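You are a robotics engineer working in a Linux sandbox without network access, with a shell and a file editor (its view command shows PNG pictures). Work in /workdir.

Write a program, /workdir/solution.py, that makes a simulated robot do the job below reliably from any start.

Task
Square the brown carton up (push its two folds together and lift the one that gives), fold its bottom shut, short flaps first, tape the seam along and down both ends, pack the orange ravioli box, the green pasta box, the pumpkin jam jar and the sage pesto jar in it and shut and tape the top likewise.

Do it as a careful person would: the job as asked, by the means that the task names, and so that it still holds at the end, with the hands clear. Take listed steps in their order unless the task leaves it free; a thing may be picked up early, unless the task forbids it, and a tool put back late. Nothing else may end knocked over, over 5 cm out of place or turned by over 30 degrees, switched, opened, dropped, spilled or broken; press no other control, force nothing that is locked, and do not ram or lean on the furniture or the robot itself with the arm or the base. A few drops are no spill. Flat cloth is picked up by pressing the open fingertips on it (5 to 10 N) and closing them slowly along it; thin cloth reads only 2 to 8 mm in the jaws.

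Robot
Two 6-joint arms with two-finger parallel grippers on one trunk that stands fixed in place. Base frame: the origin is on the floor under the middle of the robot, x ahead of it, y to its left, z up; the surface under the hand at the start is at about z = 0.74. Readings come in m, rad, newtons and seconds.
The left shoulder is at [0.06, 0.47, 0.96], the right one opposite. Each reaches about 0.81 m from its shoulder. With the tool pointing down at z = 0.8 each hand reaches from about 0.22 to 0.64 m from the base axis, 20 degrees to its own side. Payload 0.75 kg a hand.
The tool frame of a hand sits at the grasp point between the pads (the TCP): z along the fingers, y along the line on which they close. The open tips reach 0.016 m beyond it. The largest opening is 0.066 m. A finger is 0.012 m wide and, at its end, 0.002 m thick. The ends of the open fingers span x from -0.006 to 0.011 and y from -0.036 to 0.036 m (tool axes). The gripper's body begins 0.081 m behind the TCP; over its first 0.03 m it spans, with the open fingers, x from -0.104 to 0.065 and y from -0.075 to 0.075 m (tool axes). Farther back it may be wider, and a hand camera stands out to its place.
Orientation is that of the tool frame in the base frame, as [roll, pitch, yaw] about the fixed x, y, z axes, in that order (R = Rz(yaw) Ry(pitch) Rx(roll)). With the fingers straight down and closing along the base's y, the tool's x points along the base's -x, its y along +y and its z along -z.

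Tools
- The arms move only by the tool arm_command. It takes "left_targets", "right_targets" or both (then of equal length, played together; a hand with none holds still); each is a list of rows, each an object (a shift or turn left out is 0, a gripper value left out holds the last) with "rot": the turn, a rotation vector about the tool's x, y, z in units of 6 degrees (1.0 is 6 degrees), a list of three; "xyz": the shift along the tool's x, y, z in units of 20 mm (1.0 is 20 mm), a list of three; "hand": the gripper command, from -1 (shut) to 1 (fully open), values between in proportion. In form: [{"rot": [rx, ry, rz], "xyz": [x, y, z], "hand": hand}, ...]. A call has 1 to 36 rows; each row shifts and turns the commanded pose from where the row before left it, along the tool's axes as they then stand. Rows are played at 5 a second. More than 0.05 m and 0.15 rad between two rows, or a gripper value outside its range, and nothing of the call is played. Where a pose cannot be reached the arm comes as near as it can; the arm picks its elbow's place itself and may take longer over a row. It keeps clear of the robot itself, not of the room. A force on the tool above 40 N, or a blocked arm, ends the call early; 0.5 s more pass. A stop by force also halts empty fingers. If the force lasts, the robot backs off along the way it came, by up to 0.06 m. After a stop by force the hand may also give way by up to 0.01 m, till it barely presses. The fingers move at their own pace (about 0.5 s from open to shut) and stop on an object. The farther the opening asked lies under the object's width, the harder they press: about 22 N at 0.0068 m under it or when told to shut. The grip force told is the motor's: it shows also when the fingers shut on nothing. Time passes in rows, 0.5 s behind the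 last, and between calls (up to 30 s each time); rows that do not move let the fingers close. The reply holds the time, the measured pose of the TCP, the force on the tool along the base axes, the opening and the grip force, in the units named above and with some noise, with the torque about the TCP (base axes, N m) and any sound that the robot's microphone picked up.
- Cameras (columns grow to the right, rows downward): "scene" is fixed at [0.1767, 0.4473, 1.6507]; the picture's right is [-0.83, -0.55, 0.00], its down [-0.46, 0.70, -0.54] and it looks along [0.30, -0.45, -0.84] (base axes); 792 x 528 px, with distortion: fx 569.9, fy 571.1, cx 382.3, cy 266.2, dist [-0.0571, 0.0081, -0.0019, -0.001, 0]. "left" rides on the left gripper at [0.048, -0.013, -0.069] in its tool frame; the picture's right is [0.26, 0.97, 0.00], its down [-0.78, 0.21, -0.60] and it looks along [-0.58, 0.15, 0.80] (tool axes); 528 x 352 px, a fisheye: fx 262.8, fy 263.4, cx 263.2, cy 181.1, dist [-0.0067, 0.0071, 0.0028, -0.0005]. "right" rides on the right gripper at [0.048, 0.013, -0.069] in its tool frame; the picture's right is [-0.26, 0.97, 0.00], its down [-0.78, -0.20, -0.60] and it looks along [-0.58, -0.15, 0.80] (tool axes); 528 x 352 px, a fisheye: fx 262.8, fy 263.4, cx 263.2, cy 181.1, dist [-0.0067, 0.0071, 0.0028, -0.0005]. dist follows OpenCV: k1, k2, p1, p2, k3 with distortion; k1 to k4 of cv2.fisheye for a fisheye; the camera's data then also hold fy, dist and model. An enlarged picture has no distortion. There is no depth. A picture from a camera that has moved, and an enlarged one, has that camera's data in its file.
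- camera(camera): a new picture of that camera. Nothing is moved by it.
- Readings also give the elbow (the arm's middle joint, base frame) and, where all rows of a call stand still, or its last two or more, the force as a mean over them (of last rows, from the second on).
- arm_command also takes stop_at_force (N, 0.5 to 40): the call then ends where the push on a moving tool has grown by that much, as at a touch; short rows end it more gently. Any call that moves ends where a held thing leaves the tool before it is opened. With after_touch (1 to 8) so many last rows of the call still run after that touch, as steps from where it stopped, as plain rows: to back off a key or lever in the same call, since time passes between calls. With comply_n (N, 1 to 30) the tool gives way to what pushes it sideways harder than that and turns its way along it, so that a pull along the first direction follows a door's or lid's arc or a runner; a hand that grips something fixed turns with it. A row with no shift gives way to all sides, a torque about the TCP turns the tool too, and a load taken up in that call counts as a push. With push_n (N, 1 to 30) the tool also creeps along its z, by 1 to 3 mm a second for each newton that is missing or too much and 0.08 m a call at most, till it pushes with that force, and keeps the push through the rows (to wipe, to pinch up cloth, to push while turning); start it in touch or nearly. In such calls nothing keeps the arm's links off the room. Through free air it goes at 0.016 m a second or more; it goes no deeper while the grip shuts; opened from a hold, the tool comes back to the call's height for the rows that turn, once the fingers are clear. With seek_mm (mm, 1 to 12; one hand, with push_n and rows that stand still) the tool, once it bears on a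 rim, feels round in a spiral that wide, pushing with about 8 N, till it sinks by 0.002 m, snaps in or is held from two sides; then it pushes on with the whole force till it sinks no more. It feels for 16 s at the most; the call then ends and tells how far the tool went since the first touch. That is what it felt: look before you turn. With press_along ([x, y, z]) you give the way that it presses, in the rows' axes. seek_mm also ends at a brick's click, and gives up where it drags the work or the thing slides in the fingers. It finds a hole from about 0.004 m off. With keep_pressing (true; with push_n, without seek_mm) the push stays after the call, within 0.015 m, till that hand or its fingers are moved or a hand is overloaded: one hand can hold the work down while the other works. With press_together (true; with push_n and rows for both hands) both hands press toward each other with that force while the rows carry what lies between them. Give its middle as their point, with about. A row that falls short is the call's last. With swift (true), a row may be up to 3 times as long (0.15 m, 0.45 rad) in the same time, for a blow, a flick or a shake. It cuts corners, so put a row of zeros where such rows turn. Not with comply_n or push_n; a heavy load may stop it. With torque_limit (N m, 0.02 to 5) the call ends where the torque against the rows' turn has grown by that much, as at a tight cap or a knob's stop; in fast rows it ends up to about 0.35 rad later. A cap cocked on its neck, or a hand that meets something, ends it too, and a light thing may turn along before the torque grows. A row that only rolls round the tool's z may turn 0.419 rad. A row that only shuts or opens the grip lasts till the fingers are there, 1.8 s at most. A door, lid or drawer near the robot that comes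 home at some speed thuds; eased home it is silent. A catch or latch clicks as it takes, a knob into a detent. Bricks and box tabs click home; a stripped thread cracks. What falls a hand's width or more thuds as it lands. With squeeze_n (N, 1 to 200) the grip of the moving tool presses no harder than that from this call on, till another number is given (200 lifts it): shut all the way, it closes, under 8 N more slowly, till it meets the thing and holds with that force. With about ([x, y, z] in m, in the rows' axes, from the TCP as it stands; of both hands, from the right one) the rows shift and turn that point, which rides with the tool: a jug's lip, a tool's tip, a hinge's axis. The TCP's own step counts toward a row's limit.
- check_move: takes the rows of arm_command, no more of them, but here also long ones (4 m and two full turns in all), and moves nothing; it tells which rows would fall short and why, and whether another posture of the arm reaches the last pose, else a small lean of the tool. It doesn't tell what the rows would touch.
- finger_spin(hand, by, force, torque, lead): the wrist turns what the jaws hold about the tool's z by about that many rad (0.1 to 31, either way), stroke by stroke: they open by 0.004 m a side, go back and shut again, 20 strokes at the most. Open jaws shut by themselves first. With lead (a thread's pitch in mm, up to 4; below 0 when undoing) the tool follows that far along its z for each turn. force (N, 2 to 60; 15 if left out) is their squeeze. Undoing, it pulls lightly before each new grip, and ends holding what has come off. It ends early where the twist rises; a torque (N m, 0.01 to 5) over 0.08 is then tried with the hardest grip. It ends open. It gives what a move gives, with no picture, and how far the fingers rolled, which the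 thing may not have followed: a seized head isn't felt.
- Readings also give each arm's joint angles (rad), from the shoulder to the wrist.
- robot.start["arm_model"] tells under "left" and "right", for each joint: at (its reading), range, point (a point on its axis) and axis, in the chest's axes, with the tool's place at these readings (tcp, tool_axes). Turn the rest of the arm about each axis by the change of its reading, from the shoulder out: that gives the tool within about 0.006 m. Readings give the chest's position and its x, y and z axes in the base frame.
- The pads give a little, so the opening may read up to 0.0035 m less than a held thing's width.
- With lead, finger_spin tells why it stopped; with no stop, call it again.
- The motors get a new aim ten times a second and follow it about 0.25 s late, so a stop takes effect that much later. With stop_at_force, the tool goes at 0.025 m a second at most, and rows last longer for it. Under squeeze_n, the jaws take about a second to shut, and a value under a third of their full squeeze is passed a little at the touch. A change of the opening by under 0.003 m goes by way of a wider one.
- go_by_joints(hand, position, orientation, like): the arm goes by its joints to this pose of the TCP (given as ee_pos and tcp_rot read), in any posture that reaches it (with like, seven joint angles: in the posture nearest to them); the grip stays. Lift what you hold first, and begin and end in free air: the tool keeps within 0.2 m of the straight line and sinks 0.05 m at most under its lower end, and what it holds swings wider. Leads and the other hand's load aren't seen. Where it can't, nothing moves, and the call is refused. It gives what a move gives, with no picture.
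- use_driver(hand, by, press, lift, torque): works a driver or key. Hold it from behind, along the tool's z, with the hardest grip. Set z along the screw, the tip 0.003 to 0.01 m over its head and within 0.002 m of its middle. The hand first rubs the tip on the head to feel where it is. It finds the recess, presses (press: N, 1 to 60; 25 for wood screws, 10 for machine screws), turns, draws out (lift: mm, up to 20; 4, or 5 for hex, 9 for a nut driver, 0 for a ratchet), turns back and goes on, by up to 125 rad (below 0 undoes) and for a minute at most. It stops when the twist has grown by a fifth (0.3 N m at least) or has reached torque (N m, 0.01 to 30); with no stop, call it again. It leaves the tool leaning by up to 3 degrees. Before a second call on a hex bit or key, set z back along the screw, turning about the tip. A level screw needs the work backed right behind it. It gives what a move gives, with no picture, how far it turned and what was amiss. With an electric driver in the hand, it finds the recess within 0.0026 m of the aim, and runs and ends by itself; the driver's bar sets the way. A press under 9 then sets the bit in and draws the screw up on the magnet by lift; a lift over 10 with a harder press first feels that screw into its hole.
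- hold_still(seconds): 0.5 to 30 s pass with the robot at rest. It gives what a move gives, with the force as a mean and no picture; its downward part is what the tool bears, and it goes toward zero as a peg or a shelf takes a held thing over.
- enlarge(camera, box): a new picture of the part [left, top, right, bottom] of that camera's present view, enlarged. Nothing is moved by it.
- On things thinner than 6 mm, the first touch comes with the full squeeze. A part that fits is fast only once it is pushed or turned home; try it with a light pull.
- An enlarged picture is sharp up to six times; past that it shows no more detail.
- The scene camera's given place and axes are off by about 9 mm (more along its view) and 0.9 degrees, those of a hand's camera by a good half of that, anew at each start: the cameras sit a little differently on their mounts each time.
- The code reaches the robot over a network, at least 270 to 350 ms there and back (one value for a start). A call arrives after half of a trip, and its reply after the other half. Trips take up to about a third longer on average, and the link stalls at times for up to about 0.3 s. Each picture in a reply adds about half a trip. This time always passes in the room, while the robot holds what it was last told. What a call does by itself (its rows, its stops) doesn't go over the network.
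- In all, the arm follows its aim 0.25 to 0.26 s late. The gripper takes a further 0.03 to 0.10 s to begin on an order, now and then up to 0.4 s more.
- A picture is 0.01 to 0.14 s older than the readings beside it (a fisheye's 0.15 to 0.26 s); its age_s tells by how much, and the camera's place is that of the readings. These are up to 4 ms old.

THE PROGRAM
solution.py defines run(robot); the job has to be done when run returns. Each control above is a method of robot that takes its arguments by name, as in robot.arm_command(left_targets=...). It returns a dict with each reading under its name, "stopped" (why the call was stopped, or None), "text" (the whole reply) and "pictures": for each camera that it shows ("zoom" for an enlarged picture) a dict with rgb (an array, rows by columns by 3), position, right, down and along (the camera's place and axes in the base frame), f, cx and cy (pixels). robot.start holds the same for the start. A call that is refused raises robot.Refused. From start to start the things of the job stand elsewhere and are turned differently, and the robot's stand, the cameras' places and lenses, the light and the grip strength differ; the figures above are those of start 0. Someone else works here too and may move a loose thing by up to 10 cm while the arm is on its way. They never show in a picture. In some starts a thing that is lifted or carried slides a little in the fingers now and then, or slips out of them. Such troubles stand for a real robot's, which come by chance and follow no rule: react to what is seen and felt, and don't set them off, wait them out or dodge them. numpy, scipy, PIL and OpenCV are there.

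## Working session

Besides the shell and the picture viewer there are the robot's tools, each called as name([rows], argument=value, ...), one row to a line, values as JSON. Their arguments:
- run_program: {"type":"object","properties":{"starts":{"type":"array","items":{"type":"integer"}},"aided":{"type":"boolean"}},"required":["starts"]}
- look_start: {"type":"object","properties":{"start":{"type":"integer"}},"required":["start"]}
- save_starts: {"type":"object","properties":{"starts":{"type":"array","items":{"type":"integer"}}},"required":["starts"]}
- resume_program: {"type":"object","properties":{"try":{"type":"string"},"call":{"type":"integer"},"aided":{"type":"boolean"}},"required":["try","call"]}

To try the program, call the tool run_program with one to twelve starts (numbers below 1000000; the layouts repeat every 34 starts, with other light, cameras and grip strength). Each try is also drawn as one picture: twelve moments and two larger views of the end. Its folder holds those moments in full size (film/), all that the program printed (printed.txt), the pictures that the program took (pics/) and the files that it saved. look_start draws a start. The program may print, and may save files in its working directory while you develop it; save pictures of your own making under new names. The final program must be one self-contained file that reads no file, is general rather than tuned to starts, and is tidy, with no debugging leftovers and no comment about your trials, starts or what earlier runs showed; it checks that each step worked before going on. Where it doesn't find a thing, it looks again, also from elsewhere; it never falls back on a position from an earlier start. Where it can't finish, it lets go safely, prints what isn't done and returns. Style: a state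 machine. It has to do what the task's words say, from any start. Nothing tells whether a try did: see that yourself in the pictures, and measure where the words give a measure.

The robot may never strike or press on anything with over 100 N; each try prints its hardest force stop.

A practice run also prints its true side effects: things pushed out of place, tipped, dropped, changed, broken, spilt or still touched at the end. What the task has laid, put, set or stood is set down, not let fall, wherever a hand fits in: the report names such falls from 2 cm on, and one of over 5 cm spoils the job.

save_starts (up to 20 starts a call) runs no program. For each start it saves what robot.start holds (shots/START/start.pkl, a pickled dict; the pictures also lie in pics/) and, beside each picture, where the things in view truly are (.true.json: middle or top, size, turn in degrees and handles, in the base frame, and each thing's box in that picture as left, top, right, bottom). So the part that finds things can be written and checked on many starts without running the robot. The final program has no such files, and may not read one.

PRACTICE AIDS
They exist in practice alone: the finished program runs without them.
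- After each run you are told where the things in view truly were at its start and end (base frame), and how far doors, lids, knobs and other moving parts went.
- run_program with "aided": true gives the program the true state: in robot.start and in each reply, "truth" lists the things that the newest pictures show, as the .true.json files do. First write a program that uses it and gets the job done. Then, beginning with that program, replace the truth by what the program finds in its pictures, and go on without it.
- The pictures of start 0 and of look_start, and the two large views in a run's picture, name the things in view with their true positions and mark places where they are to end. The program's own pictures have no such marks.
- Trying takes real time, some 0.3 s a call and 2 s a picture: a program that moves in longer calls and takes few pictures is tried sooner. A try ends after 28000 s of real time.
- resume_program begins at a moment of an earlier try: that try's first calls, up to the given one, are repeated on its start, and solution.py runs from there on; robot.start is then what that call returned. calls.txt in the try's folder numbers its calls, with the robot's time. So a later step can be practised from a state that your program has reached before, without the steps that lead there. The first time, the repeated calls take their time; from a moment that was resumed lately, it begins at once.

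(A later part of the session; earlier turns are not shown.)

```bash
cd /workdir && for s in 0 9; do echo "#### $s"; cut -c1-170 runs/059_start$s/out.txt | grep -v "^== \|planted" | tail -$([ $s = 9 ] && echo 48 || echo 14); done; for s in 14 1; do echo "#### $s"; cut -c1-170 runs/059_start$s/out.txt | grep -v "^== " | sed -n '/eased/,$p'; done
```

```text
#### 0
[70] astride 12  lw=70 | [ 475 -132  814] 8 t0 e [-2  0  6] [2 1 0]
[75] swung 3  bbf=-3 lw=79 | [ 390 -154  934] 14 t92 e [-2  0 10] [ 1  0 -2]
[78] down  bbf=-3 lw=79 | [ 394 -152  877] 14 t89 e [-2  0 11] [ 0  0 -2]
   carton [ 393 -144  866] 14 off [-12  41] -1 79 [ 1 -1  0  0]
   carton [ 393 -170  866] 36 off [-2  0] -3 80 [ 1 -1  0  0]
[101] pushed  lw=93 | [ 398 -192  867] 38 t90 e [-1  1  0] [ 0 -2 -1]
   carton [ 398 -192  866] 38 off [ -2 -10] 2 93 [ 1 -1  0  0]
[119] bent  lw=91 rbf=125 | [ 403 -199  874] 38 t90 e [ 0  1 -5] [-1  1  1]
   carton [ 414 -211  866] 36 off [ 15 -19] -1 90 [ 1 -1  0 67]
[135] bent  btf=2 lbf=128 lw=88 rbf=66 | [ 409 -204  876] 37 t90 e [ 5 -1 13] [-2  3  1]
   carton [ 398 -191  866] 38 off [-15  20] 2 87 [-1 -1 78 66]
[149] held 48 [ 3.  2. 16.] [1 1 3]  btf=2 lbf=82 lw=87 rbf=69 | [ 401 -195  866] 39 t90 e [ 2  2 -2] [1 1 3]
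  ! 155 [] stopped in row 3 (left hand): the force on the tool passed its limit at 40 N (the readings
TROUBLE a long flap jams
#### 9
   carton [ 416 -148  746] -13 off [15 53] -13 2 [0 0 0 0]
[9] goal [0 0 0] 0  | [ 415 -147  746] -13 t0 e [ 0 -2  1] [ 0 -1 -1]
[29] span 20.0 [5 4 3] [3 4 1] [-5. 15.  7.] [-10. -17.   2.]  lw=2 | [ 423 -135  746] -14 t0 e [5 4 3] [3 4 1]
   carton [ 424 -138  746] -13 off [ 9 10] 0 2 [0 0 0 0]
[37] goal [0 0 0] 0  lw=2 | [ 424 -138  746] -13 tNone e [-2 -3  9] [-1  0  5]
[54] span 19.0 [ 4  6 -1] [4 2 1] [-10.  19.   9.] [ -9. -20.   5.]  lw=2 | [ 427 -128  747] -14 t0 e [ 4  6 -1] [4 2 1]
[56] given 8 99 [-6. 14. 10.] [-2. -6. -6.]  lw=24 | [ 428 -118  794] -14 t6 e [4 6 0] [5 8 0]
   carton [ 426 -134  748] -13 off [1 4] -1 3 [0 0 0 0]
[65] goal [0 0 0] 0  lw=3 | [ 426 -134  748] -13 tNone e [-3  1  8] [-2 -2  6]
[82] span 17.0 [8 6 1] [4 4 2] [-8. 18.  6.] [-12. -16.   4.]  lw=4 | [ 432 -122  749] -14 t0 e [8 6 1] [4 4 2]
[84] given 9 100 [-3. 12.  4.] [-2. -6. -5.]  lw=25 | [ 436 -114  796] -14 t7 e [7 5 2] [5 7 1]
   carton [ 430 -124  750] -14 off [ 5 10] 0 5 [0 0 0 0]
[93] goal [-15 -15   0] 0  lw=5 | [ 430 -124  750] -14 tNone e [-2  0  1] [-1  0  4]
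   carton [ 417 -137  748] -14 off [2 2] 0 3 [0 0 0 0]
[125] span 18.0 [7 6 0] [3 4 2] [ 1. 13. 10.] [-10. -16.   4.]  lw=4 | [ 424 -128  750] -15 t1 e [7 6 0] [3 4 2]
[127] given 8 101 [ 2. 12.  8.] [-2. -5. -6.]  lw=25 | [ 428 -118  798] -15 t7 e [8 6 0] [5 9 2]
   carton [ 419 -134  750] -15 off [2 3] -1 5 [0 0 0 0]
[136] goal [0 0 0] 0  lw=5 | [ 419 -134  750] -15 tNone e [-2 -1 10] [-1 -1  4]
[155] span 20.0 [7 7 2] [5 4 2] [10.  6.  2.] [ -7. -17.   4.]  lw=5 | [ 425 -122  751] -15 t0 e [7 7 2] [5 4 2]
[157] given 15 102 [7. 2. 1.] [-1. -4. -6.]  lw=33 | [ 428 -113  798] -14 t5 e [4 3 3] [ 7 10  3]
[159] given 21  lw=40 | [ 429 -110  802] -14 t4 e [4 3 3] [10 16  5]
[164] deep 162  lw=69 | [442 -64 814] -13 t0 e [-2 -4  5] [-1 -3  0]
  ! 171 [] stopped in row 2 (left hand): the force on the tool passed its limit at 43 N (the readings
[172] eased [-2.  2.  1.] [ -500 -1800  1200]  lbf=-3 lw=69 | [446 -59 814] -12 t0 e [0 0 0] [0 0 0]
   carton [ 435 -102  776] -12 off [ -5 -32] 3 26 [0 0 0 0]
[194] deep 173  lw=135 | [ 438 -105  909] -13 t60 e [8 8 0] [ 5 -5  4]
[202] eased [ 4. -2.  3.] [-8. -6. -0.]  lw=101 | [440 -39 837] -11 t9 e [-6 -5 -1] [ -6   0 -13]
   carton [442 -45 819] -13 off [-4  2] -1 92 [0 0 0 0]
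[214] astride 30  lw=92 | [442 -45 819] -13 t0 e [-5  2  1] [ 3 -1  0]
[219] swung 3  bbf=-3 lw=80 | [ 357 -164  910] 12 t92 e [-5  2  2] [0 1 2]
[222] down  bbf=2 btf=2 lw=80 | [ 366 -165  873] 12 t92 e [-5  2  3] [ 5 -2 21]
   carton [ 365 -170  866] 14 off [-1 -5] -1 80 [0 1 1 0]
   carton [ 364 -152  866] 41 off [ 9 -3] -2 81 [0 1 1 0]
[247] pushed  lw=96 | [ 376 -168  867] 40 t89 e [-2  0  1] [-1 -1  1]
   carton [ 378 -166  866] 41 off [ 6 -4] 0 95 [0 0 1 0]
[261] pushed  lw=83 | [ 390 -175  866] 41 t90 e [-1 -1  0] [ 0  0 -2]
   carton [ 390 -175  866] 41 off [ 8 -4] 0 83 [0 0 1 0]
   carton [ 355 -147  866] 43 off [0 3] 0 83 [-1  0  1  0]
[289] pushed  lw=92 | [ 362 -156  867] 42 t89 e [-3 -1  3] [-1 -1  2]
   carton [ 366 -154  866] 42 off [5 0] -1 92 [-1  0  1  0]
[307] bent  lw=93 rbf=125 | [ 372 -162  866] 42 t90 e [ 3 -1 -1] [-2  6  2]
   carton [ 375 -166  866] 42 off [  9 -12] 0 92 [-1  0  1 75]
[323] bent  lbf=119 ltf=2 rbf=74 | [ 359 -153  874] 42 t88 e [ 4  1 -3] [-2  5  1]
   carton [ 357 -146  866] 49 off [-18  20] 7 87 [-1  0 71 74]
[339] held 48 [ 0.  0. 19.] [1 1 4]  lbf=77 lw=88 rbf=78 | [ 357 -145  866] 49 t90 e [ 0  1 -6] [1 1 4]
  ! 343 [] stopped in row 3 (left hand): the force on the tool passed its limit at 40 N (the readings
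TROUBLE a long flap jams
#### 14
[49] eased [ 2. -2.  4.] [-5. -8.  9.]  lw=81 | [376 -25 818] 15 t0 e [5 1 2] [ 4 -1  8]
   carton [380 -40 813] 14 off [10 -7] -4 69 [0 0 0 0]
[61] astride 18  lw=69 | [380 -40 813] 14 t0 e [-1 -2 -2] [1 1 1]
[66] swung 2  bbf=-3 lw=80 | [ 344 -130  946] 9 t97 e [-1 -3 -2] [ 0 -3 -3]
[69] down  bbf=-3 lw=80 | [ 350 -123  889] 9 t92 e [-1 -3 -2] [-1  1  0]
   carton [ 344 -114  866] 8 off [-21  51] -7 80 [ 1 -1  0  0]
   carton [ 347 -148  866] 36 off [-9  1] -7 84 [ 1 -1  0  0]
   carton [ 350 -152  866] 43 off [-6 -2] 0 84 [ 1 -1  0  0]
[104] pushed  bbf=-2 lw=93 | [ 352 -172  867] 45 t90 e [-2  0 -1] [ 0 -1 -2]
   carton [ 350 -169  866] 45 off [ -5 -11] 2 91 [ 1 -1  0  0]
[122] bent  rbf=131 | [ 348 -171  866] 45 t90 e [ 0  0 -1] [-1  1  0]
   carton [ 352 -176  866] 45 off [ 2 -6] 0 89 [ 1 -1  0 79]
[140] bent  lbf=133 lw=87 rbf=78 | [ 352 -173  866] 42 t90 e [ 4  0 -2] [-2  2  2]
   carton [ 344 -166  866] 42 off [-7  9] -3 87 [ 0 -1 80 78]
[156] held 50 [-2. -2.  9.] [1 1 2]  lbf=81 lw=87 rbf=84 | [ 349 -174  866] 43 t90 e [-1  0 -4] [1 1 2]
[165] far [-9 -1  2]  ftf=2 lw=88 | [ 344 -173  868] 45 t90 e [-9 -1  2] [-4  1 -3]
   carton [ 344 -171  868] 45 off [-1 -4] 3 89 [ 0 90 90 90]
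  ! 180 [] stopped in row 2 (right hand): the force on the tool passed its limit at 43 N (the reading
  ! 181 [] stopped in row 4 (right hand): the force on the tool passed its limit at 40 N (the reading
  ! 182 [] stopped in row 5 (right hand): the force on the tool passed its limit at 40 N (the reading
  ! 183 [] stopped in row 5 (right hand): the force on the tool passed its limit at 40 N (the reading
  ! 184 [] stopped in row 5 (right hand): the force on the tool passed its limit at 40 N (the reading
  ! 185 [] stopped in row 5 (right hand): the force on the tool passed its limit at 40 N (the reading
  ! 186 [] stopped in row 5 (right hand): the force on the tool passed its limit at 40 N (the reading
  ! 187 [] stopped in row 5 (right hand): the force on the tool passed its limit at 40 N (the reading
[188] near [ 6  9 12]  bbf=85 btf=10 ftf=-6 | [ 358 -162  866] 46 t90 e [3 7 7] [0 0 0]
[193] above  bbf=53 btf=8 ftf=-4 | [ 358 -162  866] 47 t90 e [ -1   1 -13] [0 1 1]
   carton [ 356 -160  868] 47 off [12 11] 1 90 [90 90 90 90]
   gun [0 0 0] 0 0
[214] gun up 22  btf=7 ftf=-4 | [ 355 -159  869] 47 t90 e [-2  4  1] [ 0 -1  1]
[222] lead [  0   0 -23] roller [   1 -142   51] rake -62 tw 177,90 slip [-8 24 -8] F[ 2 -3 -5]  [ 356 -158  869] 47 t90
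  ! 233 ['heard: rip'] 
[234] [-126, -40, -55] 1 3 0 roller [   6 -128  -44] rake -62 tw 175,90 slip [-15  26  -4] F[  9 -19  -8]  [ 356 -158  869] 47 t90
  ! 242 ['heard: rip'] 
[243] [-126, -24, -55] 1 -3 0 roller [   9 -127  -25] rake -61 tw 174,91 slip [-14  24  -3] F[  9 -20  -7]  [ 355 -158  869] 47 t90
  ! 247 ['heard: rip'] 
[248] [-126, -8, -55] 1 0 0 roller [   7 -127  -10] rake -61 tw 175,91 slip [-14  25  -4] F[ 10 -18  -6]  [ 355 -158  869] 47 t90
  ! 251 ['heard: rip'] 
[256] lead [11  0 14] roller [ -8 -89  12] rake 11 tw 9,95 slip [15 14 -2] F[-7  3  7]  [ 357 -158  866] 46 t90
[274] miss -25 0 roller [  2 -82  12] rake 11 tw 7,94 slip [19 14 -7] F[ 7 -1 12]  [ 356 -159  866] 46 t90
[275] [-94, 12, 18] 0 0 0 roller [  2 -82  12] rake 11 tw 7,94 slip [19 14 -7] F[ 7 -1 12]  [ 356 -159  866] 46 t90
[293] miss -25 0 roller [ 14 -83  12] rake 11 tw -2,91 slip [ 25  15 -16] F[ 7 -1 18]  [ 356 -160  866] 45 t90
[294] [-94, 12, 18] 0 0 16 roller [ 14 -83  12] rake 11 tw -2,91 slip [ 25  15 -16] F[ 7 -1 18]  [ 356 -160  866] 45 t90
[311] miss -25 0 roller [-25 -83  12] rake 11 tw -6,89 slip [ 29  15 -20] F[ 6 -1 13]  [ 355 -160  866] 46 t90
[312] [-94, 12, 18] 0 0 -16 roller [-25 -83  12] rake 11 tw -6,89 slip [ 29  15 -20] F[ 6 -1 13]  [ 355 -160  866] 46 t90
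  ! 321 ['heard: rip'] 
[322] [-68, 12, 18] 1 -1 0 roller [-19 -57  13] rake 10 tw -15,86 slip [ 30  16 -22] F[8 2 7]  [ 355 -160  866] 46 t90
[328] lead [36  0 11] roller [-24 -35  31] rake 11 tw -13,86 slip [ 30  13 -21] F[10  1 -1]  [ 355 -160  866] 45 t90
  ! 334 ['heard: rip'] 
[335] [-42, 12, 18] 1 -2 0 roller [  5 -32  13] rake 10 tw -14,86 slip [ 30  14 -21] F[4 1 5]  [ 355 -160  866] 45 t90
  ! 338 ['heard: rip'] 
[339] [-16, 12, 18] 1 4 0 roller [ 2 -8 13] rake 11 tw -13,87 slip [ 32  10 -22] F[10  3  6]  [ 355 -160  866] 45 t90
[344] lead [37  0 12] roller [ 0 -9 26] rake 11 tw -13,86 slip [ 32  11 -21] F[4 1 1]  [ 355 -160  866] 45 t90
  ! 359 ['heard: rip'] 
[360] [12, 12, 18] 1 -2 0 roller [ 3 10 13] rake 11 tw -9,88 slip [ 33   8 -21] F[9 3 8]  [ 350 -155  866] 45 t90
  ! 367 ['heard: rip'] 
[368] [40, 12, 18] 1 -8 0 roller [ 5 35 12] rake 12 tw -6,89 slip [ 33   6 -21] F[5 2 9]  [ 350 -155  866] 45 t90
  ! 371 ['heard: rip'] 
[372] [68, 12, 18] 1 -2 0 roller [-1 63 13] rake 12 tw -8,89 slip [ 35   5 -23] F[6 5 9]  [ 350 -155  866] 45 t90
  ! 377 ['heard: rip'] 
[378] [92, 12, 18] 1 -2 0 roller [-2 84 12] rake 12 tw -7,89 slip [ 35   4 -22] F[6 3 7]  [ 350 -155  866] 45 t90
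  ! 384 ['heard: rip'] 
[385] [110, 12, 18] 1 -5 0 roller [-4 99 13] rake 12 tw 1,92 slip [ 36   0 -25] F[8 5 6]  [ 350 -155  866] 45 t90
[390] sag 0 roller [ -8 137  10] rake 63 tw 0,93 slip [ 47   7 -18] F[ -7 -14  -4]  [ 350 -155  866] 45 t90
[392] sag 0 roller [ -7 136  10] rake 63 tw 0,93 slip [ 47   7 -18] F[ 1  2 -1]  [ 350 -155  866] 45 t90
  ! 397 ['heard: rip'] 
[398] [126, -16, 68] 1 23 0 roller [ -8 127 -32] rake 61 tw 1,93 slip [ 45  11 -18] F[ 8 18 -6]  [ 350 -156  866] 45 t90
  ! 403 ['heard: rip'] 
[404] [126, -34, 68] 1 23 0 roller [ -6 128 -52] rake 60 tw 1,94 slip [ 44  12 -19] F[ 9 18 -8]  [ 350 -156  866] 45 t90
[413] miss 14 1 roller [ -6 128 -74] rake 57 tw 1,95 slip [ 41  21 -20] F[ 7 18 -7]  [ 351 -156  866] 45 t90
[414] [126, -50, 68] 0 0 0 roller [ -6 128 -74] rake 57 tw 1,95 slip [ 41  21 -20] F[ 7 18 -7]  [ 351 -156  866] 45 t90
  ! 416 ['heard: snap'] 
[417] cut roller [ -3 169  98] rake 11 tw 4,92 slip [ 30  15 -19] F[  1   1 -10]  [ 351 -156  866] 45 t90
[422] over  | [ 350 -156  866] 45 t90 e [-16   6 -10] [-4 -2 -9]
[425] nose  | [ 350 -156  866] 45 t90 e [-17   6 -10] [3 1 4]
[427] laid  | [ 350 -156  866] 45 t90 e [-17   6 -11] [3 3 3]
   gun [5 2 0] -2 0
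   carton [ 351 -156  866] 45 off [-5  4] -1 90 [90 90 90 90]
[443] clamped -3  | [ 347 -158  867] 42 t90 e [-2 -1 13] [-5 -3 -6]
[447] slid  | [ 402 -216  866] 5 t90 e [3 3 3] [ 1 -7  0]
   carton [ 402 -213  866] 6 off [17  2] -2 90 [90 90 90 90]
[461] clamped -3 [-6. 19.  0.] [ 11. -16.  -7.]  | [ 402 -214  868] 6 t90 e [-4 -1  9] [0 0 3]
[463] rolled 222  | [ 394 -214  944] 6 t53 e [-2 -1 27] [-3  1  4]
[465] rolled 215  | [ 390 -218  918] 11 t6 e [-3 -4  4] [-1  5  0]
[467] rolled 223  | [ 395 -215  902] 12 t62 e [  7   2 -11] [ 2  2 -1]
[469] rolled 229  | [ 397 -212  818] 11 t88 e [7 5 5] [-5 -2  2]
   carton [ 393 -212  792] 16 off [8 2] 8 90 [0 0 0 0]
[484] spread  ftf=-98 | [ 398 -212  792] 16 t90 e [ 4  2 -6] [4 1 3]
   carton [ 396 -213  793] 15 off [ 3 -1] -1 90 [ -1 -59   0   0]
#### 1
[42] eased [ 2. -1.  2.] [ 0. -5. 22.]  lw=91 | [ 346 -157  834] 15 t9 e [  2   4 -10] [ 6  1 10]
   carton [ 343 -169  813] 13 off [2 0] -2 68 [0 0 0 0]
[54] astride 6  lw=68 | [ 343 -169  813] 13 t0 e [-1 -1  3] [-1  2  0]
[59] swung 3  bbf=-2 lw=82 | [ 344 -140  926] 18 t93 e [-1 -2  3] [ 0  3 -3]
[62] down  lw=82 | [ 351 -138  876] 17 t89 e [-1 -2  3] [-1  2  4]
   carton [ 347 -128  866] 18 off [-18  47] 3 82 [ 0 -1  0  0]
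   carton [ 353 -157  866] 44 off [-3  3] 2 82 [ 0 -1  0  0]
[87] pushed  lw=95 | [ 362 -174  867] 45 t90 e [-2 -1  1] [-1 -1  1]
   carton [ 362 -173  866] 45 off [ 3 -8] 1 95 [0 0 0 0]
[100] pushed  lw=85 | [ 372 -180  866] 45 t90 e [ 0  0 -1] [ 2 -1 -3]
   carton [ 372 -180  866] 45 off [ 5 -3] 0 85 [0 0 0 0]
[115] pushed  lw=92 | [ 376 -188  869] 46 t88 e [-2  0  0] [-1  0  1]
   carton [ 378 -186  866] 46 off [ 2 -1] 1 91 [ 0 -1  0  0]
[131] bent  rbf=128 | [ 379 -186  868] 46 t90 e [ 3  0 -1] [-1  2  2]
   carton [ 382 -191  866] 46 off [ 4 -5] 1 89 [ 0 -1  0 76]
[147] bent  btf=2 lbf=129 lw=88 rbf=76 | [ 382 -188  868] 48 t90 e [4 2 1] [-2  2  2]
   carton [ 376 -182  866] 49 off [-7  9] 2 87 [ 0 -1 78 76]
[161] held 49 [-0.  2. 14.] [0 1 2]  lbf=82 lw=88 rbf=81 | [ 376 -182  866] 50 t90 e [ 0  2 -3] [0 1 2]
[171] far [-9 -2  2]  fbf=4 | [ 370 -184  866] 52 t90 e [-9 -2  5] [-2 -1 -6]
   carton [ 371 -182  866] 52 off [-5 -1] 3 90 [ 1 90 90 90]
[187] near [1 2 2]  btf=4 | [ 374 -180  866] 52 t90 e [-7  1  4] [1 2 2]
[192] above  bbf=53 btf=2 | [ 373 -182  866] 52 t90 e [-1  0 -3] [0 1 2]
   carton [ 372 -182  866] 52 off [1 1] 0 90 [90 90 90 90]
   gun [0 0 0] 0 0
[215] gun up 22  btf=3 | [ 372 -180  867] 52 t90 e [-1  3  2] [-3 -2  1]
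[223] lead [-11   0  -8] roller [  10 -159   40] rake -54 tw 163,100 slip [-21   0  -1] F[  4 -10  -1]  [ 372 -180  867] 52 t90
[246] miss -30 0 roller [   3 -127  -62] rake -50 tw 167,98 slip [-24 -13   2] F[  8 -24  -6]  [ 372 -180  867] 52 t90
[247] [-126, -40, -55] 0 0 0 roller [   3 -128  -62] rake -50 tw 167,98 slip [-24 -13   2] F[  8 -24  -6]  [ 372 -180  867] 52 t90
[269] miss -30 0 roller [  18 -128  -60] rake -50 tw 168,98 slip [-20 -13  -1] F[  9 -24  -6]  [ 372 -179  866] 52 t90
[270] [-126, -40, -55] 0 0 16 roller [  18 -128  -58] rake -51 tw 168,98 slip [-21 -11  -1] F[  9 -24  -6]  [ 372 -179  866] 52 t90
[292] miss -30 0 roller [ -19 -127  -62] rake -50 tw 170,97 slip [-18 -16  -3] F[  8 -22  -6]  [ 372 -179  866] 52 t90
[293] [-126, -40, -55] 0 0 -16 roller [ -20 -127  -64] rake -49 tw 171,97 slip [-17 -17  -3] F[  8 -22  -6]  [ 372 -179  866] 52 t90
  ! 314 ['heard: rip'] 
[315] [-126, -24, -55] 1 -27 0 roller [  -3 -127  -35] rake -50 tw 171,97 slip [-16 -14  -4] F[  9 -22  -6]  [ 372 -179  866] 52 t90
  ! 325 ['heard: rip'] 
[326] [-126, -8, -55] 1 -36 0 roller [  -6 -127  -39] rake -48 tw 172,97 slip [-14 -23  -6] F[  9 -25  -5]  [ 371 -180  867] 52 t90
  ! 327 ['heard: rip'] 
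[333] lead [ 5  0 -2] roller [ -16 -105   28] rake 17 tw 6,92 slip [ 2 -5 -3] F[10 -4  0]  [ 371 -180  866] 52 t90
  ! 341 ['heard: rip'] 
[342] [-94, 12, 18] 1 -1 0 roller [   1 -100   13] rake 17 tw 6,92 slip [ 3 -4 -4] F[ 4 -2  7]  [ 372 -180  866] 52 t90
  ! 348 ['heard: rip'] 
[349] [-68, 12, 18] 1 -4 0 roller [ -1 -72  13] rake 17 tw 7,93 slip [ 6 -4 -5] F[10 -2  4]  [ 372 -180  866] 52 t90
[354] lead [10  0  1] roller [ -5 -47  27] rake 17 tw 6,92 slip [ 7 -3 -5] F[11 -4 -1]  [ 372 -180  866] 52 t90
  ! 360 ['heard: rip'] 
[361] [-42, 12, 18] 1 -2 0 roller [  5 -49  13] rake 18 tw 7,93 slip [ 6 -3 -4] F[1 2 4]  [ 372 -180  866] 52 t90
  ! 367 ['heard: rip'] 
[368] [-16, 12, 18] 1 -5 0 roller [  3 -20  13] rake 17 tw 9,93 slip [ 8 -2 -6] F[10  0  6]  [ 372 -180  866] 52 t90
[375] lead [8 0 2] roller [  1 -20  36] rake 17 tw 9,93 slip [ 6 -3 -4] F[-3  2 -4]  [ 372 -180  866] 52 t90
  ! 386 ['heard: rip'] 
[387] [12, 12, 18] 1 4 0 roller [ 0  4 13] rake 17 tw 9,92 slip [ 9 -3 -5] F[7 1 6]  [ 368 -178  866] 51 t90
  ! 392 ['heard: rip'] 
[393] [40, 12, 18] 1 4 0 roller [-4 31 13] rake 17 tw 9,93 slip [11 -1 -6] F[9 2 6]  [ 368 -178  866] 51 t90
  ! 400 ['heard: rip'] 
[401] [68, 12, 18] 1 4 0 roller [-2 58 13] rake 18 tw 10,93 slip [11 -2 -5] F[9 3 4]  [ 368 -178  866] 51 t90
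  ! 408 ['heard: rip'] 
[409] [92, 12, 18] 1 -2 0 roller [-6 79 13] rake 18 tw 9,93 slip [17 -3 -8] F[3 2 9]  [ 368 -178  866] 51 t90
  ! 413 ['heard: rip'] 
[414] [110, 12, 18] 1 1 0 roller [-10 101  14] rake 17 tw 16,96 slip [17 -2 -9] F[8 5 5]  [ 368 -178  866] 51 t90
[418] sag 0 roller [-13 142   5] rake 68 tw 7,87 slip [26 -2 -3] F[ -5 -10  -5]  [ 368 -178  866] 51 t90
[420] sag 0 roller [-18 142   8] rake 69 tw 6,88 slip [29 -2 -6] F[-2 -6 -4]  [ 368 -178  866] 51 t90
[432] miss 5 2 roller [-18 131 -47] rake 60 tw 7,90 slip [ 28  21 -12] F[ 6 17 -6]  [ 369 -178  866] 51 t90
[433] [126, -16, 68] 0 0 0 roller [-18 131 -47] rake 60 tw 7,90 slip [ 28  21 -12] F[ 6 17 -6]  [ 369 -178  866] 51 t90
  ! 445 ['heard: snap, rip'] 
[446] [126, -16, 68] 1SNAP 5 16 roller [ -2 131 -47] rake 60 tw 7,91 slip [ 27  22 -12] F[ 7 16 -6]  [ 369 -178  866] 51 t90
[456] miss -7 1 roller [-15 128 -72] rake 57 tw 3,94 slip [ 35  29 -25] F[ 6 17 -7]  [ 369 -178  866] 51 t90
[457] [126, -34, 68] 0SNAP 0 0 roller [-17 127 -72] rake 57 tw 2,94 slip [ 37  29 -27] F[ 6 17 -7]  [ 369 -178  866] 51 t90
[467] miss -7 0 roller [-18 127 -89] rake 57 tw 2,95 slip [ 37  29 -27] F[ 5 18 -7]  [ 369 -178  866] 51 t90
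[468] [126, -50, 68] 0SNAP 0 0 roller [-18 127 -89] rake 57 tw 2,95 slip [ 37  29 -27] F[ 5 18 -7]  [ 369 -178  866] 51 t90
  ! 470 ['heard: snap'] 
[471] cut roller [ 10 171  94] rake 18 tw 21,98 slip [12  9 -1] F[  1   1 -10]  [ 370 -178  866] 51 t90
[476] over  | ? t90 e [-2 -1  1] [-9  2 -6]
[481] nose  | ? t90 e [-3 -1  1] [ 3 -3  5]
[483] laid  | ? t90 e [-3 -1  1] [ 7 -4  2]
   gun [10 -6  0] 1 0
   carton [ 369 -178  866] 51 off [-3  4] -1 90 [90 90 90 90]
[499] clamped -2  | [ 368 -180  866] 51 t90 e [-2 -2  1] [-1 -2 -1]
[503] slid  | [ 402 -214  866] 8 t90 e [3 2 0] [ 0 -1  3]
   carton [ 402 -214  866] 7 off [17  1] -1 90 [90 90 90 90]
[517] clamped -4 [-10.  24.   4.] [  9. -14.  -8.]  | [ 402 -218  867] 8 t90 e [-2 -2  9] [-2  1  2]
[519] rolled 216  | [ 390 -220  934] 7 t53 e [-2 -2 11] [-3  3  6]
[521] rolled 215  | [ 388 -220  906] 9 t5 e [ 1 -1 -2] [-1  4 -2]
[523] rolled 224  | [ 396 -216  894] 10 t63 e [  8   4 -12] [ 1  0 -1]
[525] rolled 224  | [ 399 -214  814] 12 t90 e [ 2  3 10] [-1 -1  4]
   carton [ 393 -216  792] 12 off [ 8 -1] 4 90 [ 1  0 -1  0]
[540] spread  btf=-2 ftf=-97 | [ 399 -217  793] 11 t89 e [ 4  2 -4] [4 0 3]
   carton [ 394 -220  793] 11 off [ 1 -4] -2 90 [ -1 -58  -1   0]
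```

```bash
cd /workdir; for r in 055 056 057 058; do for d in runs/${r}_start*; do echo $d $(grep -h "bent\|held\|\] far\|fold_short_flap done" $d/out.txt | sed 's/|.*//; s/== fold_short_flap done//; s/\[[0-9]*\]//; s/[0-9]*s //; s/lw=[0-9]*//; s/[bf]tf=[-0-9]*//g' | head -7 | tr '\n' ';' | tr -s ' ' | cut -c1-260); done; done 2>/dev/null
```

```text
runs/055_start0 bent lbf=140 rbf=124 ; held 50 [ 1. 2. 13.] [1 2 6] lbf=92 rbf=81 ; held 50 [ 2. 2. 18.] [1 2 5] lbf=93 rbf=82 ; held 51 [-1. -2. 19.] [1 2 5] lbf=93 rbf=82 ; far [-2 -3 7] fbf=2 lbf=95 ; bent ltf=132 rtf=121 ; held 50 [-0. 2. 6.] [-2 3 4] ltf=86 rtf=83 ;
runs/055_start11 bent lbf=132 rbf=132 ; held 51 [ 3. 1. 15.] [2 2 7] lbf=86 rbf=88 ; held 51 [ 4. 3. 22.] [3 2 8] lbf=87 ; held 51 [ 3. 3. 24.] [3 2 7] lbf=87 ; far [-6 -2 3] ; bent ltf=132 rtf=127 ; held 50 [0. 3. 5.] [-1 2 2] ltf=88 rtf=90 ;
runs/055_start14 bent lbf=138 rbf=123 ; held 50 [ 2. 2. 13.] [0 1 6] lbf=93 rbf=83 ; held 50 [-4. -3. 17.] [0 1 6] lbf=94 rbf=84 ; held 51 [-8. -7. 17.] [0 2 6] lbf=94 rbf=84 ; far [-6 -1 1] fbf=4 lbf=96 ;
runs/055_start19
runs/055_start23 bent fbf=-3 lbf=5 ;
runs/055_start24 bent lbf=141 rbf=133 ; held 52 [-1. 1. 16.] [ 2 4 10] rbf=85 ; held 52 [-1. 0. 22.] [2 4 9] fbf=-2 rbf=86 ; held 52 [ 3. 5. 28.] [2 4 9] fbf=-2 rbf=86 ; far [-1 -2 10] lbf=92 ;
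runs/055_start27 bent lbf=134 rbf=133 ; held 51 [ 4. 2. 17.] [2 2 7] lbf=88 rbf=86 ; held 51 [ 6. 4. 24.] [2 3 7] lbf=88 rbf=87 ; held 51 [-1. -1. 22.] [2 2 7] lbf=88 rbf=88 ; far [-5 -1 0] ;
runs/055_start3 bent lbf=51 ; bent lbf=93 rbf=3 ;
runs/055_start5 bent lbf=139 rbf=120 ; held 50 [ 2. 2. 16.] [1 3 7] fbf=-2 lbf=93 rbf=81 ; held 50 [ 1. 3. 21.] [1 3 7] fbf=-2 lbf=93 rbf=81 ; held 51 [ 1. 4. 24.] [1 3 7] fbf=-2 lbf=93 rbf=81 ; far [-3 -2 9] fbf=2 lbf=96 ;
runs/055_start9 bent lbf=45 rbf=-3 ; bent lbf=35 rbf=5 ;
runs/056_start0
runs/056_start1
runs/056_start14
runs/056_start19
runs/056_start23
runs/056_start24
runs/056_start27
runs/056_start3
runs/056_start5
runs/056_start9
runs/057_start1
runs/057_start14
runs/058_start0 bent rbf=122 ; rbf=68 ; bent lbf=130 rbf=68 ; lbf=79 rbf=68 ; lbf=79 rbf=68 ; held 47 [-3. 0. 22.] [2 3 6] lbf=88 rbf=78 ; far [-14 -5 6] fbf=8 ;
runs/058_start1 bent rbf=124 ; rbf=74 ; bent lbf=132 rbf=74 ; lbf=78 rbf=74 ; lbf=78 rbf=74 ; held 47 [ 3. 5. 30.] [2 3 7] fbf=-3 lbf=86 rbf=83 ; far [-7 0 2] ;
runs/058_start14 bent rbf=121 ; rbf=73 ; bent lbf=137 rbf=73 ; lbf=82 rbf=73 ; lbf=82 rbf=73 ; held 49 [-1. 2. 23.] [1 3 7] fbf=2 rbf=82 ; far [-9 0 0] fbf=5 lbf=93 ;
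runs/058_start23 bent rbf=128 ; rbf=78 ; bent lbf=128 rbf=78 ; lbf=77 rbf=78 ; lbf=77 rbf=78 ; held 49 [-0. -1. 27.] [2 2 8] fbf=2 lbf=85 rbf=86 ; far [-6 1 1] fbf=2 ;
runs/058_start27 bent rbf=128 ; rbf=76 ; bent lbf=130 rbf=76 ; lbf=78 rbf=76 ; lbf=78 rbf=76 ; held 48 [ 0. -1. 28.] [3 3 8] lbf=84 rbf=83 ; far [-7 -1 1] ;
runs/058_start3
runs/058_start5 bent ; ; bent fbf=2 ; ; bent ; ; bent rbf=2 ;
runs/058_start9 bent rbf=119 ; rbf=70 ; bent lbf=120 rbf=70 ; lbf=72 rbf=70 ; lbf=72 rbf=70 ; held 45 [-3. -3. 35.] [ 3 3 11] lbf=78 rbf=77 ;
```

```bash
cd /workdir && cat dev/log.py dev/pics.py; python3 dev/log.py 059_start23 152 160 right; python3 dev/log.py 059_start9 332 340 right; python3 dev/log.py 059_start0 142 150 right
```

```text
# log.py RUNDIR from to : calls with tips, forces, stretch
import sys,glob,pickle,numpy as np
from scipy.spatial.transform import Rotation as R
run=sorted(glob.glob(f'/workdir/runs/{sys.argv[1]}*'))[-1]; a,b=map(int,sys.argv[2:4]); hs=sys.argv[4:] or ['left','right']
for n,c,k,r,A in pickle.load(open(run+'/log.pkl','rb'))['log']:
    if a<=n<=b and c not in('camera','enlarge'):
        s=f'{n}'
        for h in hs:
            p=np.array(r[h+'_ee_pos']); M=R.from_euler('xyz',r[h+'_tcp_rot']).as_matrix(); w=p-0.1997*M[:,2]-[0.06,0.47 if h=='left' else -0.47,0.96]
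            s+=f" | {(A[h][1]*1000).round().astype(int)} e{((A[h][1]-A[h][0])*1000).round().astype(int)} F{np.round(r[h+'_force']).astype(int)} s{np.linalg.norm(w)*1000:.0f}"
        print(' '.join(s.split()),(r['stopped'] or '')[:70])
# pics.py RUN cols width crop(l,t,r,b or -) calls... : pictures of those calls -> tmp/a.png
import sys,glob,pickle
from PIL import Image,ImageDraw
run=sorted(glob.glob(f'/workdir/runs/{sys.argv[1]}*'))[-1]; cols=int(sys.argv[2]); w=int(sys.argv[3]); crop=None if sys.argv[4]=='-' else tuple(map(int,sys.argv[4].split(',')))
calls=[e[0] for e in pickle.load(open(run+'/log.pkl','rb'))['log'] if e[1] in('camera','enlarge')]
fs=sorted(f for f in glob.glob(run+'/pics/*.png') if not f.split('/')[-1].startswith('000')); M=dict(zip(calls[::-1],fs[::-1]))
ims=[]
for a in sys.argv[5:]:
    for n in ([k for k in calls if int(a.split("-")[0])<=k<=int(a.split("-")[1])] if "-" in a else [min(calls,key=lambda k:abs(k-int(a)))]):
        im=Image.open(M[n]).convert('RGB')
        if crop and 'scene' in M[n]: im=im.crop(crop)
        im=im.resize((w,int(w*im.height/im.width)),Image.LANCZOS); ImageDraw.Draw(im).text((2,2),str(n),fill=(0,255,0),font_size=16); ims.append(im)
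h=max(i.height for i in ims); W=Image.new('RGB',(cols*w,h*((len(ims)+cols-1)//cols)))
for j,im in enumerate(ims): W.paste(im,((j%cols)*w,(j//cols)*h))
W.save('/workdir/tmp/a.png')
152 | [ 328 -171 1028] e[ 2 -1 -2] F[-8 -8 -3] s493 
153 | [ 328 -170 950] e[ 2 0 -1] F[1 1 4] s452 
154 | [ 327 -171 949] e[ 1 0 -2] F[2 2 3] s451 
155 | [ 326 -170 912] e[0 0 2] F[1 0 5] s435 
156 | [ 326 -170 902] e[0 0 2] F[1 0 6] s430 
157 | [ 326 -170 901] e[0 0 2] F[ 1 0 13] s429 
158 | [ 327 -170 901] e[0 0 2] F[-4 -3 13] s429 
160 | [ 327 -170 901] e[1 0 2] F[-3 -4 13] s429 
332 | [ 336 -172 950] e[ 1 0 -1] F[1 1 4] s455 
333 | [ 335 -172 949] e[ 0 0 -2] F[1 0 3] s455 
334 | [ 334 -171 949] e[ 0 1 -2] F[2 1 3] s455 
335 | [ 334 -171 914] e[0 1 4] F[1 1 4] s439 
336 | [ 335 -172 904] e[0 0 4] F[ 1 -1 12] s434 
337 | [ 335 -171 904] e[1 1 5] F[-1 -2 15] s434 
338 | [ 335 -171 903] e[1 1 4] F[ 0 0 19] s434 
340 | [ 335 -171 903] e[1 1 4] F[ 0 -1 19] s434 
143 | [ 368 -209 1027] e[-4 3 -3] F[-8 -6 -4] s494 
144 | [ 372 -213 952] e[ 1 -1 1] F[1 1 5] s454 
145 | [ 373 -212 909] e[ 2 0 -1] F[2 0 5] s438 
146 | [ 371 -212 902] e[0 0 2] F[0 1 7] s434 
147 | [ 372 -211 902] e[1 1 3] F[ 2 0 13] s434 
148 | [ 372 -211 902] e[1 1 3] F[ 3 2 16] s434 
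150 | [ 372 -211 902] e[1 1 3] F[ 2 1 16] s433 
```

```bash
cd /workdir && python3 dev/pics.py 059_start23 2 700 200,60,620,380 159 169 && cp tmp/a.png tmp/b.png && python3 dev/pics.py 059_start23 2 700 - 171-173
```

```text
(no output)
```

View /workdir/tmp/b.png

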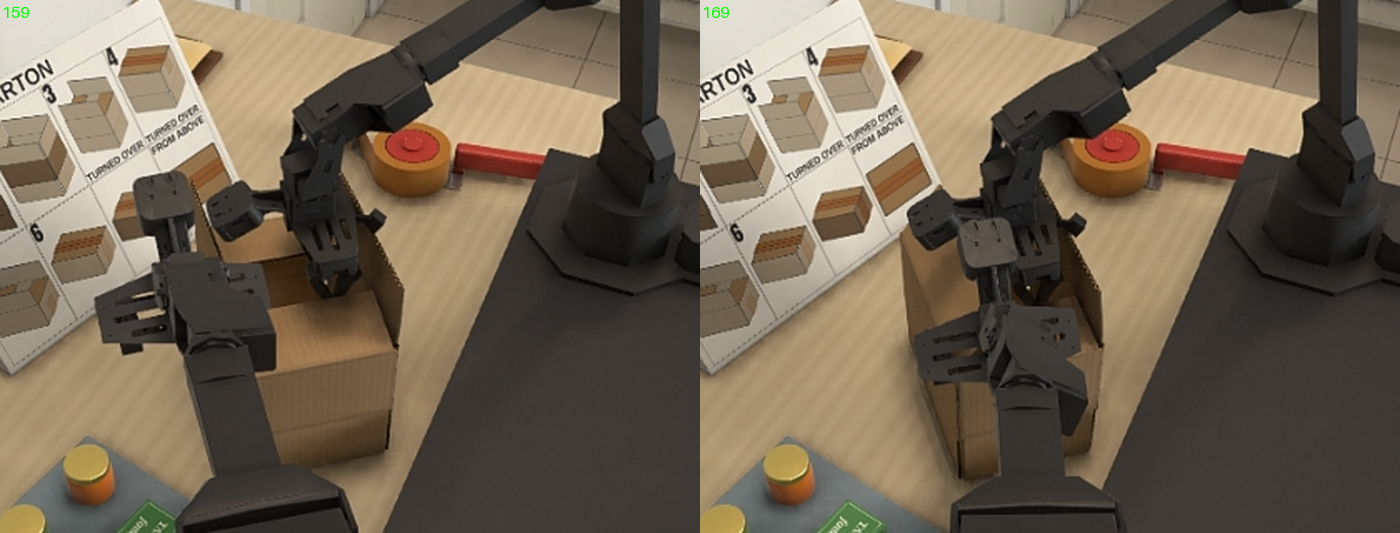

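```bash
cd /workdir && python3 dev/log.py 059_start23 160 169; echo; python3 dev/log.py 059_start3 194 203; echo; python3 dev/log.py 059_start1 162 171; echo;  python3 dev/log.py 059_start14 157 165; python3 dev/log.py 059_start14 176 188 right
```

```text
160 | [425 -11 964] e[-1 1 -4] F[-6 10 -2] s511 | [ 327 -170 901] e[1 0 2] F[-3 -4 13] s429 
161 | [416 -21 976] e[ 4 3 -1] F[-2 10 -2] s517 | [ 327 -170 901] e[1 1 2] F[-4 -4 14] s429 
162 | [401 -33 981] e[10 8 5] F[-3 20 0] s519 | [ 326 -170 901] e[0 1 2] F[-5 -5 13] s429 
163 | [389 -45 977] e[14 9 11] F[ 6 17 14] s519 | [ 326 -174 901] e[ 0 -3 2] F[ -6 -10 14] s429 
164 | [384 -51 974] e[18 10 22] F[ 9 24 22] s516 | [ 326 -177 899] e[ 0 -6 0] F[ -9 -14 14] s429 
165 | [334 -76 928] e[-24 -16 -8] F[10 -8 8] s499 | [ 324 -173 894] e[-2 -3 -5] F[-3 -5 9] s428 
166 | [341 -62 920] e[-10 -8 0] F[ 9 -9 8] s474 | [ 324 -173 894] e[-2 -3 -5] F[-3 -4 9] s428 
167 | [340 -58 920] e[-11 -4 0] F[ 7 -15 13] s472 | [ 324 -171 894] e[-2 -1 -5] F[-1 0 8] s428 
168 | [340 -57 919] e[-11 -3 2] F[ 2 -5 19] s471 | [ 324 -170 895] e[-2 0 -4] F[-3 0 7] s429 

194 | [418 -14 963] e[ 0 1 -7] F[2 0 0] s511 | [ 339 -180 902] e[1 1 3] F[-2 2 16] s430 
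195 | [407 -27 982] e[2 0 6] F[-4 12 -4] s520 | [ 338 -180 902] e[1 1 3] F[-1 0 15] s430 
196 | [396 -38 980] e[9 8 5] F[-3 18 -2] s523 | [ 338 -181 902] e[1 1 3] F[-3 -2 15] s429 
197 | [385 -50 976] e[13 11 11] F[-2 28 8] s525 | [ 338 -186 901] e[ 0 -4 2] F[-6 -9 17] s428 
198 | [381 -59 973] e[16 10 22] F[ 2 28 20] s525 | [ 338 -191 899] e[ 1 -9 0] F[ -8 -16 16] s428 
199 | [333 -85 928] e[-23 -17 -8] F[ 6 -7 8] s511 | [ 338 -188 894] e[ 0 -6 -5] F[ 0 -5 12] s427 
200 | [342 -71 919] e[-8 -8 -1] F[ 9 -13 6] s487 | [ 338 -187 894] e[ 1 -6 -5] F[-2 -4 12] s428 
201 | [341 -63 915] e[-9 -1 -5] F[ 4 -10 12] s482 | [ 338 -185 895] e[ 1 -3 -4] F[ 0 -1 5] s428 
202 | [341 -62 915] e[-9 0 -2] F[ 1 -4 20] s482 | [ 338 -184 894] e[ 0 -3 -5] F[ 0 -2 4] s428 

162 | [344 -81 944] e[-1 -4 8] F[ 13 -13 9] s510 | [ 318 -191 896] e[-1 -2 -3] F[-3 -2 6] s412 
163 | [331 -76 923] e[-8 -4 3] F[ 8 -15 9] s487 | [ 316 -190 896] e[-3 0 -3] F[-3 1 8] s412 
164 | [330 -72 922] e[-9 -1 2] F[ 8 -18 15] s483 | [ 316 -188 896] e[-4 1 -3] F[-2 3 9] s412 
166 | [330 -71 922] e[-8 1 2] F[ 8 -13 16] s482 | [ 317 -189 896] e[-2 0 -3] F[ 1 2 12] s412 
167 | [330 -70 922] e[-9 1 2] F[ 4 -9 17] s482 | [ 319 -191 1026] e[ 0 -1 -4] F[ 0 2 -5] s477 
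168 | [329 -69 922] e[-9 2 2] F[ 3 -6 17] s482 | [ 230 -263 1177] e[-2 -6 2] F[ 2 2 -3] s485 
171 | [329 -69 922] e[-10 2 2] F[ 2 -5 19] s481 | [ 247 -221 1032] e[1 5 2] F[5 7 4] s358 

157 | [409 -25 964] e[-2 2 -5] F[-7 11 -3] s515 | [ 320 -189 901] e[1 1 2] F[-2 -1 10] s413 
158 | [395 -39 976] e[-2 0 -1] F[-7 13 -3] s522 | [ 320 -189 901] e[1 1 2] F[-1 -1 10] s413 
159 | [386 -52 978] e[8 4 2] F[-3 18 -2] s528 | [ 319 -189 901] e[0 0 2] F[-3 -3 10] s413 
160 | [369 -69 971] e[7 2 6] F[ 0 13 5] s530 | [ 320 -191 899] e[ 1 -2 0] F[-3 -4 8] s412 
161 | [361 -77 965] e[ 7 1 13] F[ 9 -1 13] s526 | [ 319 -192 897] e[ 0 -3 -2] F[-3 -4 6] s412 
162 | [344 -81 944] e[-1 -4 8] F[ 13 -13 9] s510 | [ 318 -191 896] e[-1 -2 -3] F[-3 -2 6] s412 
163 | [331 -76 923] e[-8 -4 3] F[ 8 -15 9] s487 | [ 316 -190 896] e[-3 0 -3] F[-3 1 8] s412 
164 | [330 -72 922] e[-9 -1 2] F[ 8 -18 15] s483 | [ 316 -188 896] e[-4 1 -3] F[-2 3 9] s412 
176 | [ 293 -179 968] e[0 1 3] F[-3 -2 9] s319 
177 | [ 301 -168 956] e[1 4 5] F[-3 1 11] s306 
178 | [ 306 -164 942] e[2 4 7] F[-3 2 15] s296 
179 | [ 306 -163 932] e[ 2 5 12] F[-7 1 26] s291 
180 | [ 306 -163 932] e[ 2 5 12] F[-2 0 6] s291 stopped in row 2 (right hand): the force on the tool passed its limit 
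181 | [ 307 -163 932] e[ 2 5 15] F[-1 -1 6] s291 stopped in row 4 (right hand): the force on the tool passed its limit 
182 | [ 307 -162 932] e[ 2 5 18] F[-2 -1 5] s291 stopped in row 5 (right hand): the force on the tool passed its limit 
183 | [ 308 -162 932] e[ 3 6 21] F[-1 1 6] s291 stopped in row 5 (right hand): the force on the tool passed its limit 
184 | [ 308 -161 932] e[ 4 7 24] F[-2 0 4] s290 stopped in row 5 (right hand): the force on the tool passed its limit 
185 | [ 309 -160 932] e[ 5 8 27] F[-2 0 6] s290 stopped in row 5 (right hand): the force on the tool passed its limit 
186 | [ 310 -159 932] e[ 6 8 30] F[-2 -1 5] s289 stopped in row 5 (right hand): the force on the tool passed its limit 
187 | [ 311 -159 932] e[ 6 9 33] F[-2 0 5] s289 stopped in row 5 (right hand): the force on the tool passed its limit 
```

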